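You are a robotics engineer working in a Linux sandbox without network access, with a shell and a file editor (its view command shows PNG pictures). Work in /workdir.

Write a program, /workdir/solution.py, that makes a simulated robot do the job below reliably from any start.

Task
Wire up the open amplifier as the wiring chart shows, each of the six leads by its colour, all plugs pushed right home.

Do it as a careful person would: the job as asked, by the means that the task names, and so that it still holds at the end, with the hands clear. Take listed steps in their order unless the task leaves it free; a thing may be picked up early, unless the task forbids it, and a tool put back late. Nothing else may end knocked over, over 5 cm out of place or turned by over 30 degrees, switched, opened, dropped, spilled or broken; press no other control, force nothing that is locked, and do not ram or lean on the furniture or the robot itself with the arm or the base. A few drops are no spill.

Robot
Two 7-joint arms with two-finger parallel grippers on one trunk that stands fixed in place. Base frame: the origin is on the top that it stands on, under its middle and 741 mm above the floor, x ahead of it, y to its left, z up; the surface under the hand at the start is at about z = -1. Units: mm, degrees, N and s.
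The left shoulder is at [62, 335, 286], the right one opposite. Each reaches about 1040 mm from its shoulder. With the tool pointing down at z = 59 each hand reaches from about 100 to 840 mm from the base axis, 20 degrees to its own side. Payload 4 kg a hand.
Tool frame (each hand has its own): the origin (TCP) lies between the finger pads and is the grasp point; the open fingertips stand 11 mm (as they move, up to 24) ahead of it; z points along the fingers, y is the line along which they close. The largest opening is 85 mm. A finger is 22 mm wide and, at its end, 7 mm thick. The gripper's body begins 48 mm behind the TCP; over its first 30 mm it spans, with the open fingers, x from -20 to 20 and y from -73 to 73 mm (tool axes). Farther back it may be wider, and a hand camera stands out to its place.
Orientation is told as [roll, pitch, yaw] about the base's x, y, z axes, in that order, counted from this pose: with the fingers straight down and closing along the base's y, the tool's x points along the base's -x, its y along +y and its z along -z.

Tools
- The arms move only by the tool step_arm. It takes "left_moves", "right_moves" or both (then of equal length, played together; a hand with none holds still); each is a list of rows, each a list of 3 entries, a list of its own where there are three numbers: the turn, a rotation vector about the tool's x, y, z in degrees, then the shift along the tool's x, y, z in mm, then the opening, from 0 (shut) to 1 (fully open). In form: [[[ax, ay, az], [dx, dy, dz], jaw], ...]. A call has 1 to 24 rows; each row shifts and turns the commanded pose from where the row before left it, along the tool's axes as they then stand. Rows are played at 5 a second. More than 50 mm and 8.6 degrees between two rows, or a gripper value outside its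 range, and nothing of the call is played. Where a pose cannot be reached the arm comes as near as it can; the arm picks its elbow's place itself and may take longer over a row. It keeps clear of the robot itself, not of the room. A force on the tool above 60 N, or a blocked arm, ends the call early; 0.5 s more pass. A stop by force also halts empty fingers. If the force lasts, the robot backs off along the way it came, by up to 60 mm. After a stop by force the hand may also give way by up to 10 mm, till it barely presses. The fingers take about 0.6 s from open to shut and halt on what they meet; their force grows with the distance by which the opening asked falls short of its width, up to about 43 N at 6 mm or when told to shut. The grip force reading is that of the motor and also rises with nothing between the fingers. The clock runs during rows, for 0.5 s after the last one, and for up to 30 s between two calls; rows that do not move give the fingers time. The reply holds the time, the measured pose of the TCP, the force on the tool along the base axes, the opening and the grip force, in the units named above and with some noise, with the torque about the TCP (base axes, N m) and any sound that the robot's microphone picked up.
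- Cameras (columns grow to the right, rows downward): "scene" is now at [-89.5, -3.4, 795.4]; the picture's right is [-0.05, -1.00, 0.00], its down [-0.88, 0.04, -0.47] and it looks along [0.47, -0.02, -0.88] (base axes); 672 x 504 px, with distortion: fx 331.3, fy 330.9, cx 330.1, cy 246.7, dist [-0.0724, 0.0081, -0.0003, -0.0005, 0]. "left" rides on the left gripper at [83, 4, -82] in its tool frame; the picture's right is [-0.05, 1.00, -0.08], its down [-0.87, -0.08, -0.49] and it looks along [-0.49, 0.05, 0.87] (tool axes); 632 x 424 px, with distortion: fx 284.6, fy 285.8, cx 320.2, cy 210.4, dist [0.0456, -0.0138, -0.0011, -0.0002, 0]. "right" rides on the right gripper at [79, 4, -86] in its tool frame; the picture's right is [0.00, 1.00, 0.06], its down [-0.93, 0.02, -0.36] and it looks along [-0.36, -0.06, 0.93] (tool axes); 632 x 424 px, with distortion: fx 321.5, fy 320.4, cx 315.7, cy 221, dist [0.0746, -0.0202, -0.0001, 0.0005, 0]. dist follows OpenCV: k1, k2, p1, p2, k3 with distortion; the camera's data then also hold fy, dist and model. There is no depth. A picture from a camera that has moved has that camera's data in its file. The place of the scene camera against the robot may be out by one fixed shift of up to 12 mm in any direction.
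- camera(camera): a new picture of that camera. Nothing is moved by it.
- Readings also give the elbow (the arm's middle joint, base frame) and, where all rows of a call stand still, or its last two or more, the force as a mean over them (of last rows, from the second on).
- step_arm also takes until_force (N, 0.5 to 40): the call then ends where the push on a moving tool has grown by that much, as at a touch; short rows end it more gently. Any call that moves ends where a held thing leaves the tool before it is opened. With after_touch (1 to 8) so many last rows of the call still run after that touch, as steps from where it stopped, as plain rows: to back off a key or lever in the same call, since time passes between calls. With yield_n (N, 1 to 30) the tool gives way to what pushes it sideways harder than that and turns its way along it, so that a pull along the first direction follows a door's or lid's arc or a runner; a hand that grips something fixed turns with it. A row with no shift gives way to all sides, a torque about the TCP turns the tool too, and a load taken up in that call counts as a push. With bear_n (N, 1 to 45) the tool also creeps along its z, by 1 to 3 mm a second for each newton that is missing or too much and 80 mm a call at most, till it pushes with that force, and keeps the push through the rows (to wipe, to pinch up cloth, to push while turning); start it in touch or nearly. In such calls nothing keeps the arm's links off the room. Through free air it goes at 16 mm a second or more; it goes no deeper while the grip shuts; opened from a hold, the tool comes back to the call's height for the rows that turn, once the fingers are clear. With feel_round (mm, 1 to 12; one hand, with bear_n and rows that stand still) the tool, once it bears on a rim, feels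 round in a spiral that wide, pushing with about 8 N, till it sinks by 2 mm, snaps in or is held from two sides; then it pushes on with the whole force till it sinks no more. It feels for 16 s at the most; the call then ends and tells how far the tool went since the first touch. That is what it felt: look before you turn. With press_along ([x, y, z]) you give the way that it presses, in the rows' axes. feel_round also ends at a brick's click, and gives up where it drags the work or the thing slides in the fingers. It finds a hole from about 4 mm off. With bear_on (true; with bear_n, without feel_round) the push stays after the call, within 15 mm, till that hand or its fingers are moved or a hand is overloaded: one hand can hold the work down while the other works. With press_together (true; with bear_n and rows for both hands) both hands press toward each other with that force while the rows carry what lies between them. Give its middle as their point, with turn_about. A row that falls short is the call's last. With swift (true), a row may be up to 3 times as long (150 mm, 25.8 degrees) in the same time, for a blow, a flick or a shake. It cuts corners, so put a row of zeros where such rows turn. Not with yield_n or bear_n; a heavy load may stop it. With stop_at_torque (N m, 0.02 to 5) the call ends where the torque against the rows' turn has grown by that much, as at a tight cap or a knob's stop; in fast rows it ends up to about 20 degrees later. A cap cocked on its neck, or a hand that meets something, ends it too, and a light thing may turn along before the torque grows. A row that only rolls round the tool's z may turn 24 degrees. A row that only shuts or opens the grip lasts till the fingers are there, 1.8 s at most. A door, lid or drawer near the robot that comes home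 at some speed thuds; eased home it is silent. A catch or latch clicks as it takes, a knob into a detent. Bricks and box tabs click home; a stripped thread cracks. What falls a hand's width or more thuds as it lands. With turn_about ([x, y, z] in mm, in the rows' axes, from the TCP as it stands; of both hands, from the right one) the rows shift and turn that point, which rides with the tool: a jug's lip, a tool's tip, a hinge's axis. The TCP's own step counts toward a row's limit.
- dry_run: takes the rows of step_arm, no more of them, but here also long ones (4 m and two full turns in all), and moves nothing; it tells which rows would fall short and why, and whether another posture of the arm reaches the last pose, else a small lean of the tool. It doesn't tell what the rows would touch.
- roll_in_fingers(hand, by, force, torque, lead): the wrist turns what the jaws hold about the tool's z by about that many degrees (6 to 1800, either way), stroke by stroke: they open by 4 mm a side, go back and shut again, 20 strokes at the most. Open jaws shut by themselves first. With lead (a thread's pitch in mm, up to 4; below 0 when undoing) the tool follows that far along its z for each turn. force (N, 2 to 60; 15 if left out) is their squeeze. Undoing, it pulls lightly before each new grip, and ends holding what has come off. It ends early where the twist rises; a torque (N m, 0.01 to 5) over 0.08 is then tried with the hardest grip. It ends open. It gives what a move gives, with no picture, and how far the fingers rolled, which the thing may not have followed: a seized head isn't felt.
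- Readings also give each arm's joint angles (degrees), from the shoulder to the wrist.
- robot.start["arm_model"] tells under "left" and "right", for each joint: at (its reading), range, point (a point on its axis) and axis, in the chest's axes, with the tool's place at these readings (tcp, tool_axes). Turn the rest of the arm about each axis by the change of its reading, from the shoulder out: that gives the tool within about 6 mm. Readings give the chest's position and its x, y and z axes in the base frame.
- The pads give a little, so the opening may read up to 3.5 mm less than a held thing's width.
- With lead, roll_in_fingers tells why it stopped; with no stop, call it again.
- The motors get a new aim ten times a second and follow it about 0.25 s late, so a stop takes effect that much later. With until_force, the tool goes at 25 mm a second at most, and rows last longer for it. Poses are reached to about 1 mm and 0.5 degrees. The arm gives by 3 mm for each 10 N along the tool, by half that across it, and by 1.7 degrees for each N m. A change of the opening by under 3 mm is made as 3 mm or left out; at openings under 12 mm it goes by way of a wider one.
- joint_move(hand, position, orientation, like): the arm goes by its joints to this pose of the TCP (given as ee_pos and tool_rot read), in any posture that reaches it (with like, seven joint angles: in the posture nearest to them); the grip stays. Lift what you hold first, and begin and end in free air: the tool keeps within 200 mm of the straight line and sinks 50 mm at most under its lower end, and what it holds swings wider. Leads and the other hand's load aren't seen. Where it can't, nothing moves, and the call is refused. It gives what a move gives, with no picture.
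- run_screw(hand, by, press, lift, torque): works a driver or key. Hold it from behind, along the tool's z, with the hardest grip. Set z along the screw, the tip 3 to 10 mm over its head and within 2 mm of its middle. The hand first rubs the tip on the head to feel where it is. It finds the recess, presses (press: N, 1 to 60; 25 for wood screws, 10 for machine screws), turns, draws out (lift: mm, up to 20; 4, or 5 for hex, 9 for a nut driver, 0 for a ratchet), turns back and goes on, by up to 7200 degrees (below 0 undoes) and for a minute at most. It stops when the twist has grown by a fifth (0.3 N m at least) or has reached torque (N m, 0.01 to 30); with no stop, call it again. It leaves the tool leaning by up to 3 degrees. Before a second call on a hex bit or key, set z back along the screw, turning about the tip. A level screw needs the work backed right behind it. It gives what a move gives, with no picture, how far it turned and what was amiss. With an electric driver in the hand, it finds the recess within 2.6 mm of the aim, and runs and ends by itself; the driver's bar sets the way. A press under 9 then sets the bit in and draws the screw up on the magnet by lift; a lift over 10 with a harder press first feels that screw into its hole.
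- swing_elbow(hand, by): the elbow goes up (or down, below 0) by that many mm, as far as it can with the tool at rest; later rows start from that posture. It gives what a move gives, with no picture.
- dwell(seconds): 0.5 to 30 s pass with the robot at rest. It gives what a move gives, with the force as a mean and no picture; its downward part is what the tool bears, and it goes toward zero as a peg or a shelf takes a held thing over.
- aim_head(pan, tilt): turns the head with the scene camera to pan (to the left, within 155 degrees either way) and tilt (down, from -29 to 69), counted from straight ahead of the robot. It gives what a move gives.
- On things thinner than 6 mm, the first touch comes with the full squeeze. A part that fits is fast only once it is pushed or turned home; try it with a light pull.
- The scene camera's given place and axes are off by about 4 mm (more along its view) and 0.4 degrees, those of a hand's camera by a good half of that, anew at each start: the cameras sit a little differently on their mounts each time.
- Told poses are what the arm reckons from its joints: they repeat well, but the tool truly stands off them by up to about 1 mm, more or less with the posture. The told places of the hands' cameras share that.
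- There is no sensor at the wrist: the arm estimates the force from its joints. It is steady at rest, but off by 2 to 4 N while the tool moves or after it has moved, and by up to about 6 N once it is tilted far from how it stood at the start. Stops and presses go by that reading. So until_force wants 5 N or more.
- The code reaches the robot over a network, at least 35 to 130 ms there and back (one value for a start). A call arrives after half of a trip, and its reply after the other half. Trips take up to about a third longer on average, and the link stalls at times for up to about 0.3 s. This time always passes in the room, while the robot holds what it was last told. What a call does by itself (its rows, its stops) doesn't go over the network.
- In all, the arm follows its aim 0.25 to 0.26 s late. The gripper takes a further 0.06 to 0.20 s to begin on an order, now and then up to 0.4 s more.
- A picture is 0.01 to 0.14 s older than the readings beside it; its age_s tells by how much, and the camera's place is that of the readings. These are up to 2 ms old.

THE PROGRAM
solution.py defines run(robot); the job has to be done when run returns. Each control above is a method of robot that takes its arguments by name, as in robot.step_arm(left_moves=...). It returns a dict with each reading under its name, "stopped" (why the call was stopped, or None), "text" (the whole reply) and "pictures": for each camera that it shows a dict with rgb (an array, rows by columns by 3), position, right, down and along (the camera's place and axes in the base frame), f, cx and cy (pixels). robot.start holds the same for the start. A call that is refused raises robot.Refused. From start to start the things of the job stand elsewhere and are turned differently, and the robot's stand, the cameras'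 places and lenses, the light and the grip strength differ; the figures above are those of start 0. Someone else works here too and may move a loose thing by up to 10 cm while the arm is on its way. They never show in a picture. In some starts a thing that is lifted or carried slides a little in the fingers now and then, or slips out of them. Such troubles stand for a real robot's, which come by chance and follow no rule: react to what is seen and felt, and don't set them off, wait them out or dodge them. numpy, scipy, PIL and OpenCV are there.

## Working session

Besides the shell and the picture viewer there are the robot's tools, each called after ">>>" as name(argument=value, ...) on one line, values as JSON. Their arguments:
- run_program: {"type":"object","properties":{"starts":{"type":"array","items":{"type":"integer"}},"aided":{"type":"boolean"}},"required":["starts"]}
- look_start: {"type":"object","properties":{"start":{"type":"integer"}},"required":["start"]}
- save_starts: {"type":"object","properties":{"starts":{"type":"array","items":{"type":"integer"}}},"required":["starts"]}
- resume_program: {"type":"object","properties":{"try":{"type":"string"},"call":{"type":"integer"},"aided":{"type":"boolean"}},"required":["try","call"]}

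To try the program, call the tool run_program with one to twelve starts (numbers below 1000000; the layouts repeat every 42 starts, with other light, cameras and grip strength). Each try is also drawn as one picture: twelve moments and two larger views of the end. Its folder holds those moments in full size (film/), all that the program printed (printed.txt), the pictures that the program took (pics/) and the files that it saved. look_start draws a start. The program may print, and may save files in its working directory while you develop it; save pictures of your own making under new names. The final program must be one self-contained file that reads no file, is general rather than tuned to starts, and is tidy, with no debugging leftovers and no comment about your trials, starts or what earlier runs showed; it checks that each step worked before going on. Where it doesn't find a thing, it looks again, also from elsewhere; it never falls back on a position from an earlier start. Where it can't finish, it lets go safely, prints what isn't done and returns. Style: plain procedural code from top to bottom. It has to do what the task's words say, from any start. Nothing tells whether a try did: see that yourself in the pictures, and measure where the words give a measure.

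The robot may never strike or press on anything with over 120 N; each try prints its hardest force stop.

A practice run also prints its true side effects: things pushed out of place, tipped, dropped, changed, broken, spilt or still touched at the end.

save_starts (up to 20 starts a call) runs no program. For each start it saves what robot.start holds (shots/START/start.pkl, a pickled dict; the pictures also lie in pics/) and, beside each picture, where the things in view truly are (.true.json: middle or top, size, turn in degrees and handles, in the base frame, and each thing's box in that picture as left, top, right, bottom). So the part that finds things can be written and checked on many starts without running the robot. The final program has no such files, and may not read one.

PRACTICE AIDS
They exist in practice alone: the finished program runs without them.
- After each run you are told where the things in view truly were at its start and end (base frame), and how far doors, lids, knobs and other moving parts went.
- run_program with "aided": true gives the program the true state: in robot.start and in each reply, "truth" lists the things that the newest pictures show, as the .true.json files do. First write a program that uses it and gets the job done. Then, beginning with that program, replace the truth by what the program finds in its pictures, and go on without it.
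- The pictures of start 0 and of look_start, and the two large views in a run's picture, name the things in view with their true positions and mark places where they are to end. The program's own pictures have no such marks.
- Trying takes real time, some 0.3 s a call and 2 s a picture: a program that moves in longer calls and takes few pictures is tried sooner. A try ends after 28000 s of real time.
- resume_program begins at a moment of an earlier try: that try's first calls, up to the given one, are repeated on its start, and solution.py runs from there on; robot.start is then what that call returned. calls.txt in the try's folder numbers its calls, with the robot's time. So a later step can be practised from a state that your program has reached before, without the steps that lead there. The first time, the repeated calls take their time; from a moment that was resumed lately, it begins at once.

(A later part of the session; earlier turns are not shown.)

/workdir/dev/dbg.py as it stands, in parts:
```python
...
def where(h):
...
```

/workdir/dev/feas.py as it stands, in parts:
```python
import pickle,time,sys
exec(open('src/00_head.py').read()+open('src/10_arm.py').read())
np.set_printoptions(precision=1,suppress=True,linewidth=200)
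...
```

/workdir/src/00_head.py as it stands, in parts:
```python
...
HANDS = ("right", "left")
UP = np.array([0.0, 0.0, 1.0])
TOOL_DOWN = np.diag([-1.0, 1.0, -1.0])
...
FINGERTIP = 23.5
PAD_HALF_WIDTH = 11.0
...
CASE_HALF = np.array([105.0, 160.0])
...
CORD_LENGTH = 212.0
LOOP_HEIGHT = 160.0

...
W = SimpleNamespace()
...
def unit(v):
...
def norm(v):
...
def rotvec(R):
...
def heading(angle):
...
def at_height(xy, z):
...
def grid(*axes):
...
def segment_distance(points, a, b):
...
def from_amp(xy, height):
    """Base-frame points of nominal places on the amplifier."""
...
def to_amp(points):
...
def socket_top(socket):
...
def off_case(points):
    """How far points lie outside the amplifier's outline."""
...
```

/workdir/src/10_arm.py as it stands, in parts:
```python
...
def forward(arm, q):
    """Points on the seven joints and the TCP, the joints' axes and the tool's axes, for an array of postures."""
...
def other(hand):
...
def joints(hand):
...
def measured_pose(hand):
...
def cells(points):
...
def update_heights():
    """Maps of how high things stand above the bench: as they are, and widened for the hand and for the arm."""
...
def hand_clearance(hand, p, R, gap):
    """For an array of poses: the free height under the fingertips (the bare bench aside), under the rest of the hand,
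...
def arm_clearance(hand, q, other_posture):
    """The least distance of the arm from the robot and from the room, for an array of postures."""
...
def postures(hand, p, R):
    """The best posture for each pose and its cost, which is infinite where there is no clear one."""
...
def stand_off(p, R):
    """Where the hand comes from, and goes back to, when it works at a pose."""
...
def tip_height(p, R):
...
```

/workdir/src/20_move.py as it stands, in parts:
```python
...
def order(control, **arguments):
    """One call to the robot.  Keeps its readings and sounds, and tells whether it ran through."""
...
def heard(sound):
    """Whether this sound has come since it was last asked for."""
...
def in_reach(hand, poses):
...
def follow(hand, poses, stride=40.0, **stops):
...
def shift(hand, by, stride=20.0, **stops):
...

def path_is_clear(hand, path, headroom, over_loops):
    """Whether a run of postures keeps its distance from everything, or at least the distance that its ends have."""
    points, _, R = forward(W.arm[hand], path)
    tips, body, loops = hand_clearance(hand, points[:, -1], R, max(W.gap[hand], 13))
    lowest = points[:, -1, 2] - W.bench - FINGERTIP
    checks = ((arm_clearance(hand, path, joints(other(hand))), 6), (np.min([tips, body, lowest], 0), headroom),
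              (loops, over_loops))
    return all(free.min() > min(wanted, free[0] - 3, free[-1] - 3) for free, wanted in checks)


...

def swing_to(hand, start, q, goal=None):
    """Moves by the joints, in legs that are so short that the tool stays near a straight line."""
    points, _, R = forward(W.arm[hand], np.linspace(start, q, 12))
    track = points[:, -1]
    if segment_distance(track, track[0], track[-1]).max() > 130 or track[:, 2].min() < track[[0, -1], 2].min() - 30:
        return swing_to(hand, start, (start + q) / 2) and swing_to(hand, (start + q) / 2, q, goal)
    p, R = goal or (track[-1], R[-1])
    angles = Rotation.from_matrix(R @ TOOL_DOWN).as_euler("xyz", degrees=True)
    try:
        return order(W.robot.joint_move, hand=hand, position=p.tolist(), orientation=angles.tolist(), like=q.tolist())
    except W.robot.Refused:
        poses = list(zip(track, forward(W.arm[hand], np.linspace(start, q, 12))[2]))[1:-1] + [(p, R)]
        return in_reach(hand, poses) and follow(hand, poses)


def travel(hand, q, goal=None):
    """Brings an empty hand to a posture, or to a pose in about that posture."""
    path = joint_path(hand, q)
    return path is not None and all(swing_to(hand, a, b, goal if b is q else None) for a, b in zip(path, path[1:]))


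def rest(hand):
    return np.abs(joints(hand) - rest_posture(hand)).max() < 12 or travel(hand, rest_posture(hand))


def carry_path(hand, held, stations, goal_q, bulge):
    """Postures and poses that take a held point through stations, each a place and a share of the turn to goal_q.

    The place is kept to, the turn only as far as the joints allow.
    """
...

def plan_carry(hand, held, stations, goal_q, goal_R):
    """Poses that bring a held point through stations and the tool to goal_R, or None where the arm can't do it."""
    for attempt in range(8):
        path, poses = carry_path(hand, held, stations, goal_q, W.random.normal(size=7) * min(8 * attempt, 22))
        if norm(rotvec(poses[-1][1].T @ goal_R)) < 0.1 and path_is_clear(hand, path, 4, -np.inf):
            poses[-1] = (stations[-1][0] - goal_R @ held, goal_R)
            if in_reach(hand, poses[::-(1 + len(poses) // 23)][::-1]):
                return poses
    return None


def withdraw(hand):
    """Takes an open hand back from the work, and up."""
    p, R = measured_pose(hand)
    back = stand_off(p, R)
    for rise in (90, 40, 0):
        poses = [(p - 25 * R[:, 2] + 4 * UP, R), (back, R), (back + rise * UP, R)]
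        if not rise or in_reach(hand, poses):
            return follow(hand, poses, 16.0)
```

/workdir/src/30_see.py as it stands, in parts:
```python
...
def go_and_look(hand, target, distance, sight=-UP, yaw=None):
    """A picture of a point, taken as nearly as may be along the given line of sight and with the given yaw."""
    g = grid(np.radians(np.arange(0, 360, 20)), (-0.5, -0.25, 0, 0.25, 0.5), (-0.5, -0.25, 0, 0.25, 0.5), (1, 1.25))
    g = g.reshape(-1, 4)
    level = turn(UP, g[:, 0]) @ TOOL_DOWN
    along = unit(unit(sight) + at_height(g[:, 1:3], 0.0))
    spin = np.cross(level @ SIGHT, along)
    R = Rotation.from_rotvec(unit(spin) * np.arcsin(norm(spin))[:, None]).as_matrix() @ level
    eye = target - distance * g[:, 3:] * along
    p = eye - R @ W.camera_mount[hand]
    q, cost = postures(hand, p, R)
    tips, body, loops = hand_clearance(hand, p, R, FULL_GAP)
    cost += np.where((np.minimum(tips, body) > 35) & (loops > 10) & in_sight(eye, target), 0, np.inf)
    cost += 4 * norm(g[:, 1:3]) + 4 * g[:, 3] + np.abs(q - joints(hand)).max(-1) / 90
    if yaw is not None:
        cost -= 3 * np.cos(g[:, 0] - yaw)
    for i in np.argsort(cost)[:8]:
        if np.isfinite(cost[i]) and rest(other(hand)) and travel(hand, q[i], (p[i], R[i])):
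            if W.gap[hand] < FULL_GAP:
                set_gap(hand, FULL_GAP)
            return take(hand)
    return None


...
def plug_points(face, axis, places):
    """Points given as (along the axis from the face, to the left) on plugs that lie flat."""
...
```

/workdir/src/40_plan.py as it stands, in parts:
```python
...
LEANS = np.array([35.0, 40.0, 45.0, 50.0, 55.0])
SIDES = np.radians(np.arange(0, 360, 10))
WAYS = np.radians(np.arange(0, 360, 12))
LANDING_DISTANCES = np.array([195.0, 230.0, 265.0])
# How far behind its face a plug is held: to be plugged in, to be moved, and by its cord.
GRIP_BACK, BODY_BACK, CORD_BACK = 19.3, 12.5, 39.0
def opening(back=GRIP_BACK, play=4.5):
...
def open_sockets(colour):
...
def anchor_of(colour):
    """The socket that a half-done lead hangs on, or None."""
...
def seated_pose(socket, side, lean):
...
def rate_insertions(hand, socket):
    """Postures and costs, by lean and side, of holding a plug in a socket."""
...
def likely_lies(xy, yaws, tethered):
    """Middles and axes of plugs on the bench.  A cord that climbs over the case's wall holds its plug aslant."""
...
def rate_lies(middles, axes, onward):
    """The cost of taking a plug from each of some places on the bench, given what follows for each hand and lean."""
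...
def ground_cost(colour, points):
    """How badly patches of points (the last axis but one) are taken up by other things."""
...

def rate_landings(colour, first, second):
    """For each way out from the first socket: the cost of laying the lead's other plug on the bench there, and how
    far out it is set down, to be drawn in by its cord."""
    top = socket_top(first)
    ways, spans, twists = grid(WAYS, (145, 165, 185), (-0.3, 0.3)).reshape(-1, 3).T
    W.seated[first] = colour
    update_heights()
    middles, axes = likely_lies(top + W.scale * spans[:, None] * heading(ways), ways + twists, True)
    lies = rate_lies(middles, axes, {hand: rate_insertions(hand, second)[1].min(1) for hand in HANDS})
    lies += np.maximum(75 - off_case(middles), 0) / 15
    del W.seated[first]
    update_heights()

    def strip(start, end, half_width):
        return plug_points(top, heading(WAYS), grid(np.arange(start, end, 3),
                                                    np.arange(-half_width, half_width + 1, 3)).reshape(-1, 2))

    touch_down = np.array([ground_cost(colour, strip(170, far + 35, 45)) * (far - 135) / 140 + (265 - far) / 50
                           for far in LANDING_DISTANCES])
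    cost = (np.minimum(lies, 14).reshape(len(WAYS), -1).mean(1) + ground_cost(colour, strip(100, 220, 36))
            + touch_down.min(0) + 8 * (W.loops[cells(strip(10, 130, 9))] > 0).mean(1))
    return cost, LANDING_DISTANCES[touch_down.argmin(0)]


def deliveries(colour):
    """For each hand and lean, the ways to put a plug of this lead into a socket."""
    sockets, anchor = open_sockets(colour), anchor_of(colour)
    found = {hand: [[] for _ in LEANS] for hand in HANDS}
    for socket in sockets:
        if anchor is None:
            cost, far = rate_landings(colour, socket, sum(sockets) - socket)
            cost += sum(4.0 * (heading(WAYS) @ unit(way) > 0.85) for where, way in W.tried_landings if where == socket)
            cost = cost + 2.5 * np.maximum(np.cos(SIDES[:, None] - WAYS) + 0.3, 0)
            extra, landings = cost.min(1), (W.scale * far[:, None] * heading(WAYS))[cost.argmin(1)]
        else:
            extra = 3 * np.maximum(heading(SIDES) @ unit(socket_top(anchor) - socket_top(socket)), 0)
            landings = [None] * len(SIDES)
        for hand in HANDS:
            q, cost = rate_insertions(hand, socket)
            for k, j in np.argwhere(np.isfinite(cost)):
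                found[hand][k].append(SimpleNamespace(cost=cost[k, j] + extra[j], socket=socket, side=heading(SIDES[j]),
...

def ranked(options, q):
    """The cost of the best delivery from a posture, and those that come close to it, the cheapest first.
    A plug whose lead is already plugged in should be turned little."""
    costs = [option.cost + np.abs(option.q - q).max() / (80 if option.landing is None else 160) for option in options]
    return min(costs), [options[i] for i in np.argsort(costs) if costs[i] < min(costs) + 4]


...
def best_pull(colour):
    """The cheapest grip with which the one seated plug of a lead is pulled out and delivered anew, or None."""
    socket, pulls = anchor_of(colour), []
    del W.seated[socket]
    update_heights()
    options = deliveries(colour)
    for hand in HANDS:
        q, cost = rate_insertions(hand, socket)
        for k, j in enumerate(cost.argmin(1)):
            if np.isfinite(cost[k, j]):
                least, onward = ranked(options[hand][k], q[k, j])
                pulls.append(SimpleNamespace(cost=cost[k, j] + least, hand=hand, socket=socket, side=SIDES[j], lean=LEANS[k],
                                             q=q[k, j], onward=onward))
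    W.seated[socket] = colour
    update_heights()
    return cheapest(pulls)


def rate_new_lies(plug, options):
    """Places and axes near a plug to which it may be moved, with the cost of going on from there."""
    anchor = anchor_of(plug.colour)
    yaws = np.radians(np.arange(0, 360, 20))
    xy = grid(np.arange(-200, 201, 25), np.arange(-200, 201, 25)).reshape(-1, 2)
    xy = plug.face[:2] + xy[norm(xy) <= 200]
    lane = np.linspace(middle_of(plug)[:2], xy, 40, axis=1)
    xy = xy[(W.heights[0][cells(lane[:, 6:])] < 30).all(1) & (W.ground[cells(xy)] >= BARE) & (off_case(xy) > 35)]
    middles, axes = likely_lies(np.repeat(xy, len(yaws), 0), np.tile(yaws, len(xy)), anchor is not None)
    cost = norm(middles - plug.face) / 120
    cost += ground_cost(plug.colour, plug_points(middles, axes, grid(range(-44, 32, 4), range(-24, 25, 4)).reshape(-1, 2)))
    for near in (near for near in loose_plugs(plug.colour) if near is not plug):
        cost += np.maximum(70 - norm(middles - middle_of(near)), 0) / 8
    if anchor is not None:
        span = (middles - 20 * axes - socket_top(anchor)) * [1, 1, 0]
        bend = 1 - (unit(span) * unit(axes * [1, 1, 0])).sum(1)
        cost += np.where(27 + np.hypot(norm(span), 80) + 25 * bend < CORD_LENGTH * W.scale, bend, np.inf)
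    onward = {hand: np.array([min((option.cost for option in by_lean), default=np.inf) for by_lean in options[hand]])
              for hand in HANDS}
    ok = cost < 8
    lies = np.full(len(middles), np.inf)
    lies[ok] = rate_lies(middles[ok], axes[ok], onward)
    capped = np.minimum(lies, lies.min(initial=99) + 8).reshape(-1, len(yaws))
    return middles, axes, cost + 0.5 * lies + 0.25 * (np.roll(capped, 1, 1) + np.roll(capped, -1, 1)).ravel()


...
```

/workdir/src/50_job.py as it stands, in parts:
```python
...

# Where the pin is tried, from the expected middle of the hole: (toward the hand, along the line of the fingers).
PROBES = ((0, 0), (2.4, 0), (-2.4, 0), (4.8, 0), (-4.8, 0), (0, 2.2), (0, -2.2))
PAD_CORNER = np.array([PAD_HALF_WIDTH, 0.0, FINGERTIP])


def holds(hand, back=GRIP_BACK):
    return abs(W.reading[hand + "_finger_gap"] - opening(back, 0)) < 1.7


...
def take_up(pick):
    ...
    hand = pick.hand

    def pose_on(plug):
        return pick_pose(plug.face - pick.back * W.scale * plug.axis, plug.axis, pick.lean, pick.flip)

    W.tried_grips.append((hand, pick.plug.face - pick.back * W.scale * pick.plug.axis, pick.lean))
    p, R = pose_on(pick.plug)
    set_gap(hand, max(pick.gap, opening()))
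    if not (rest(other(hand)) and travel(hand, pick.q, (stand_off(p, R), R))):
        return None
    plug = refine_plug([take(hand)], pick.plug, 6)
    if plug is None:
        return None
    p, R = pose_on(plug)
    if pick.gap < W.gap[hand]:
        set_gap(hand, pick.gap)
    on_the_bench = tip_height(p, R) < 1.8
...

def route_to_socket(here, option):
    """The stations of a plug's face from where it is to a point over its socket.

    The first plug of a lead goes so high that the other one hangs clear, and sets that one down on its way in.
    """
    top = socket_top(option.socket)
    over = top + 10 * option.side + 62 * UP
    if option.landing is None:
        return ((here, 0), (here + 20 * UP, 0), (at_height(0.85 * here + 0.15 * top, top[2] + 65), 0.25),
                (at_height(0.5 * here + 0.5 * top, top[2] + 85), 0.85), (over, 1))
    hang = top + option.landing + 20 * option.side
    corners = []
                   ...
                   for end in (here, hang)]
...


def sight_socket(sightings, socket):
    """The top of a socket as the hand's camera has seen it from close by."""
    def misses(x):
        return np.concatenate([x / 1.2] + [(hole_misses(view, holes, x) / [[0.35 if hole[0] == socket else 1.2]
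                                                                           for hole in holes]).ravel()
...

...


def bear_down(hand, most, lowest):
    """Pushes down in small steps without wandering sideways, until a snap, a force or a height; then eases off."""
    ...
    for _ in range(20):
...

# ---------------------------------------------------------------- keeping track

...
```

```bash
cd /workdir && rm -rf src_v2 && cp -r src src_v2 && python - <<'E'
import re
def sub(path,a,b,new):
    s=open(path).read();i=s.index(a);j=s.index(b,i) if b else len(s);open(path,'w').write(s[:i]+new+s[j:])
def rep(path,a,b):
    s=open(path).read();assert s.count(a)==1,(path,a,s.count(a));open(path,'w').write(s.replace(a,b))
M='src/20_move.py'
sub(M,'def path_is_clear','def swing_to','''def free_room(hand, q):
    """For an array of postures: the clearance of the arm, the free height under the hand and that over the loops."""
    points, _, R = forward(W.arm[hand], q)
    tips, body, loops = hand_clearance(hand, points[:, -1], R, max(W.gap[hand], 13))
    return np.stack([arm_clearance(hand, q, joints(other(hand))),
                     np.min([tips, body, tip_height(points[:, -1], R)], 0), loops], 1)


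def joint_path(hand, goal):
    """A clear run of postures from the present one to the goal, found by growing a random tree from each; or None."""
    arm, ends = W.arm[hand], np.array([joints(hand), goal])
    room_at_ends = free_room(hand, ends) - 3

    def clear_part(a, b):
        path = np.linspace(a, b, 2 + int(np.abs(b - a).max() / 4))
        away = np.maximum(np.abs(path[:, None] - ends).max(-1, keepdims=True) - 15, 0)
        clear = (free_room(hand, path) > np.minimum((6, 30, 5), (room_at_ends + 0.5 * away).min(1))).all(1)
        return path[np.argmin(np.r_[clear[1:], False])]

    def grow(tree, target):
        branch = min(tree, key=lambda branch: norm((branch[-1] - target) * (3, 3, 2, 2, 1, 1, 0.5)))
        tree.append(branch + [clear_part(branch[-1], target)])
        return tree[-1][-1]

    trees = [[ends[0]]], [[ends[1]]]
    for attempt in range(500):
        target = ends[0] + W.random.random() * (goal - ends[0]) + W.random.normal(size=7) * min(2 * attempt, 45)
        tip = grow(trees[attempt % 2], np.clip(target, arm.low, arm.high) if attempt else goal)
        if np.allclose(grow(trees[1 - attempt % 2], tip), tip):
            ahead, path = trees[0][-1][1:] + trees[1][-1][-2::-1], [ends[0]]
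            while ahead:
                far = max(i for i, q in enumerate(ahead) if not i or np.allclose(clear_part(path[-1], q), q))
                path, ahead = path + [ahead[far]], ahead[far + 1:]
            return path
    return None


''')
sub(M,'def swing_to','def rest(','''def swing_to(hand, start, q, goal=None):
    """Moves by the joints, in legs that are so short that the tool stays near a straight line."""
    points, _, R = forward(W.arm[hand], np.linspace(start, q, 12))
    track = points[:, -1]
    if segment_distance(track, track[0], track[-1]).max() > 130 or track[:, 2].min() < track[[0, -1], 2].min() - 30:
        return swing_to(hand, start, (start + q) / 2) and swing_to(hand, (start + q) / 2, q, goal)
    poses = list(zip(track, R))[1:-1] + [goal or (track[-1], R[-1])]
    angles = Rotation.from_matrix(poses[-1][1] @ TOOL_DOWN).as_euler("xyz", degrees=True)
    try:
        return order(W.robot.joint_move, hand=hand, position=poses[-1][0].tolist(), orientation=angles.tolist(),
                     like=q.tolist())
    except W.robot.Refused:
        return in_reach(hand, poses) and follow(hand, poses)


def travel(hand, q, goal=None):
    """Brings an empty hand to a posture, or to a pose in about that posture."""
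    path = joint_path(hand, q)
    return path is not None and all(swing_to(hand, a, b, goal if b is path[-1] else None)
                                    for a, b in zip(path, path[1:]))


def go_to(hand, p, R):
    """Brings an empty hand to a pose, with the other arm out of the way."""
    q, cost = postures(hand, p[None], R[None])
    return bool(np.isfinite(cost[0])) and rest(other(hand)) and travel(hand, q[0], (p, R))


''')
sub(M,'def plan_carry','def withdraw','''def plan_carry(hand, held, stations, goal_q, goal_R):
    """Poses that bring a held point through stations and the tool to goal_R, or None where the arm can't do it."""
    for attempt in range(6):
        path, poses = carry_path(hand, held, stations, goal_q, W.random.normal(size=7) * min(10 * attempt, 22))
        room = free_room(hand, path)[:, :2]
        if norm(rotvec(poses[-1][1].T @ goal_R)) < 0.1 and (room > np.minimum(room[[0, -1]].min(0) - 3, 5)).all():
            poses[-1] = (stations[-1][0] - goal_R @ held, goal_R)
            if in_reach(hand, poses[::-(1 + len(poses) // 23)][::-1]):
                return poses
    return None


''')
rep('src/30_see.py','rest(other(hand)) and travel(hand, q[i], (p[i], R[i]))','go_to(hand, p[i], R[i])')
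P='src/40_plan.py'
rep(P,'LANDING_DISTANCES = np.array([195.0, 230.0, 265.0])\n','LANDING_DISTANCES = (180.0, 210.0, 240.0)\n# The first plug of a lead comes in this high over the sockets: low enough to leave the other one trailing far out.\nTOW_HEIGHT = 42.0\n')
sub(P,'def rate_landings','def ranked','''def rate_landings(colour, first, second):
    """The best places, counted from the first socket, to set down the lead's other plug, and their costs.
    From there its cord draws it in."""
    top = socket_top(first)
    ways, spans, twists = grid(WAYS, (140, 160, 180), (-0.3, 0.3)).reshape(-1, 3).T
    W.seated[first] = colour
    update_heights()
    middles, axes = likely_lies(top + W.scale * spans[:, None] * heading(ways + twists / 2), ways + twists, True)
    lies = rate_lies(middles, axes, {hand: rate_insertions(hand, second)[1].min(1) for hand in HANDS})
    del W.seated[first]
    update_heights()

    def strip(start, end, half_width):
        return plug_points(top, heading(WAYS), grid(np.arange(start, end, 3),
                                                    np.arange(-half_width, half_width + 1, 3)).reshape(-1, 2))

    cost = ((np.minimum(lies, 12) + np.maximum(75 - off_case(middles), 0) / 12).reshape(len(WAYS), -1).mean(1)
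            + ground_cost(colour, strip(110, 220, 36)) + 8 * (W.loops[cells(strip(10, 130, 9))] > 0).mean(1)
            + sum(3.0 * (heading(WAYS) @ unit(way) > 0.9) for where, way in W.tried_landings if where == first))
    cost = np.concatenate([cost + ground_cost(colour, strip(170, far + 35, 45)) * (far - 135) / 140 + (240 - far) / 50
                           for far in LANDING_DISTANCES])
    best = np.argsort(cost)[:24]
    return W.scale * np.vstack([far * heading(WAYS) for far in LANDING_DISTANCES])[best], cost[best]


def rate_tows(hand, p, R, landings):
    """The cost of the hand's way in from each landing to each pose at a socket."""
    cost = np.zeros((len(p), len(landings)))
    for share, rise in ((1.0, 240), (0.85, TOW_HEIGHT), (0.55, TOW_HEIGHT), (0.25, TOW_HEIGHT)):
        i, j = np.nonzero(np.isfinite(cost))
        on_way = p[i] + share * landings[j] + rise * UP
        tips, body, loops = hand_clearance(hand, on_way, R[i], opening(play=0))
        cost[i, j] += (0.3 * postures(hand, on_way, R[i])[1] - np.minimum(loops, 0) / 100
                       + np.where(np.minimum(tips, body) > 5, 0, np.inf))
    return cost


def deliveries(colour):
    """For each hand and lean, the ways to put a plug of this lead into a socket."""
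    sockets, anchor = open_sockets(colour), anchor_of(colour)
    found = {hand: [[] for _ in LEANS] for hand in HANDS}
    for socket in sockets:
        landings, landing_cost = rate_landings(colour, socket, sum(sockets) - socket) if anchor is None else ([None], 0)
        for hand in HANDS:
            q, cost = rate_insertions(hand, socket)
            k, j = np.nonzero(np.isfinite(cost))
            p, R = seated_pose(socket, SIDES[j], LEANS[k])
            sides = heading(SIDES[j])
            if anchor is None:
                extra = landing_cost + rate_tows(hand, p, R, landings) + 2.5 * np.maximum(sides @ unit(landings).T + 0.3, 0)
            else:
                extra = 3 * np.maximum(sides @ unit(socket_top(anchor) - socket_top(socket)), 0)[:, None]
            for i in np.flatnonzero(np.isfinite(extra.min(1))):
                found[hand][k[i]].append(SimpleNamespace(cost=cost[k[i], j[i]] + extra[i].min(), socket=socket, side=sides[i],
                                                         landing=landings[extra[i].argmin()], q=q[k[i], j[i]], R=R[i]))
    return found


''')
rep(P,'            if np.isfinite(cost[k, j]):\n','            if np.isfinite(cost[k, j]) and options[hand][k]:\n')
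rep(P,'''    xy = grid(np.arange(-200, 201, 25), np.arange(-200, 201, 25)).reshape(-1, 2)
    xy = plug.face[:2] + xy[norm(xy) <= 200]''','''    xy = grid(np.arange(-275, 276, 25), np.arange(-275, 276, 25)).reshape(-1, 2)
    xy = plug.face[:2] + xy[norm(xy) <= 275]''')
rep(P,'    cost = norm(middles - plug.face) / 120\n','    cost = norm(middles - plug.face) / 150 + np.maximum(ROOMY_FROM - middles[:, 0], 0) / 25\n')
rep(P,'# How far behind its face','# Nearer to the robot than this, the mast and the arms\' bases leave a hand little room.\nROOMY_FROM = 160.0\n# How far behind its face')
J='src/50_job.py'
sub(J,'# Where the pin is tried','def holds','''# Where the pin is tried, from the expected middle of the hole: (toward the hand, along the line of the fingers).
PROBES = ((0, 0), (2.6, 0), (-2.6, 0), (1.3, 2.3), (-1.3, -2.3), (1.3, -2.3), (-1.3, 2.3), (5.2, 0), (-5.2, 0))
PAD_CORNER = np.array([PAD_HALF_WIDTH, 0.0, FINGERTIP])
# A plug that stands in a socket can be taken this much deeper than one on the bench.
DEEPER = 4.0


''')
rep(J,'''    if not (rest(other(hand)) and travel(hand, pick.q, (stand_off(p, R), R))):''','''    if not go_to(hand, stand_off(p, R), R):''')
sub(J,'def route_to_socket','def sight_socket','''def route_to_socket(here, option, lead_in):
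    """The stations of a plug's face from where it is to a point over its socket.

    The first plug of a lead goes so high that the other one hangs clear, covering the distance lead_in as it rises.
    It keeps that plug outside the case, sets it down at the landing and tows it in from there.
    """
    top = socket_top(option.socket)
    if option.landing is None:
        return ((here, 0), (here + 20 * UP, 0), (at_height(0.85 * here + 0.15 * top, top[2] + 65), 0.25),
                (at_height(0.5 * here + 0.5 * top, top[2] + 85), 0.85), (top + 10 * option.side + 62 * UP, 1))
    hang, way = top + option.landing, unit(option.landing)
    corners = []
    if off_case(np.linspace(here, hang, 30)[4:-4]).min() == 0 and off_case(here) > 0:
        corners = [from_amp((-CASE_HALF[0] - 45, np.clip(to_amp(end)[1], -CASE_HALF[1] - 30, CASE_HALF[1] + 30)), 0)
                   for end in (here, hang)]
    plan = at_height([here] + corners + [hang], 0.0)
    plan[0] += lead_in * unit(at_height(W.amp_middle, 0.0) - plan[0])
    under = cells(np.linspace(plan[:-1], plan[1:], 30))
    plan[:, 2] = W.bench + HANG_LENGTH * W.scale + np.clip(np.maximum(W.heights[2][under], W.loops[under]).max(), 30, 130)
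    gone = np.r_[0, np.cumsum(norm(np.diff(plan, axis=0)))]
    return ([(here, 0), (here + 40 * UP, 0)] + list(zip(plan, 0.3 + 0.5 * gone / gone[-1]))
            + [(at_height(hang, W.bench + 0.85 * HANG_LENGTH * W.scale), 0.93), (hang - 30 * way + TOW_HEIGHT * UP, 1),
               (top + 15 * way + TOW_HEIGHT * UP, 1)])


def plan_delivery(hand, face, options):
    """The first of some deliveries that the arm can make from where it holds a plug, with its poses; or None."""
    p, R = measured_pose(hand)
    for option in options[:6] + options[6:40:3]:
        for lead_in in (0, 70):
            option.poses = plan_carry(hand, face, route_to_socket(p + R @ face, option, lead_in), option.q, option.R)
            if option.poses:
                return option
    return None


''')
rep(J,'[x / 1.2]','[x / 2.0]')
rep('src/00_head.py','LOOP_HEIGHT','HANG_LENGTH = 240.0\nLOOP_HEIGHT')
sub(J,'def bear_down','# ---------------------------------------------------------------- keeping track','''def level(hand):
    return measured_pose(hand)[0][2]


def touch_down(hand, most):
    """Goes down until the hand bears lightly on something, by so many millimetres at the most.  Gives its level."""
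    shift(hand, -most * UP, 1.5, until_force=6)
    shift(hand, -2 * UP)
    return level(hand)


def bear_down(hand, most, lowest, steady):
    """Pushes down in small steps until a snap, a force or a level; then eases off.  A steady hand takes out what it
    wanders sideways.  Gives the force at which the snap came, or None."""
    start, idle = measured_pose(hand)[0], W.reading[hand + "_contact_force"][2]
    sent, force, snapped = np.zeros(3), 0.0, None
    for _ in range(24):
        snapped = force if heard("snap") else None
        step = (start - measured_pose(hand)[0]) * [0.6, 0.6, 0] * steady - 2.0 * UP
        sent += step
        if not shift(hand, step):
            break
        force = W.reading[hand + "_contact_force"][2] - idle
        if snapped is not None or level(hand) < lowest or force > most:
            shift(hand, 0.8 * (measured_pose(hand)[0] - start - sent))
            break
    return force if heard("snap") else snapped
''')
E
grep -n "pick.q\|move.q\|pull.q" src/*.py
```

```text
(no output)
```

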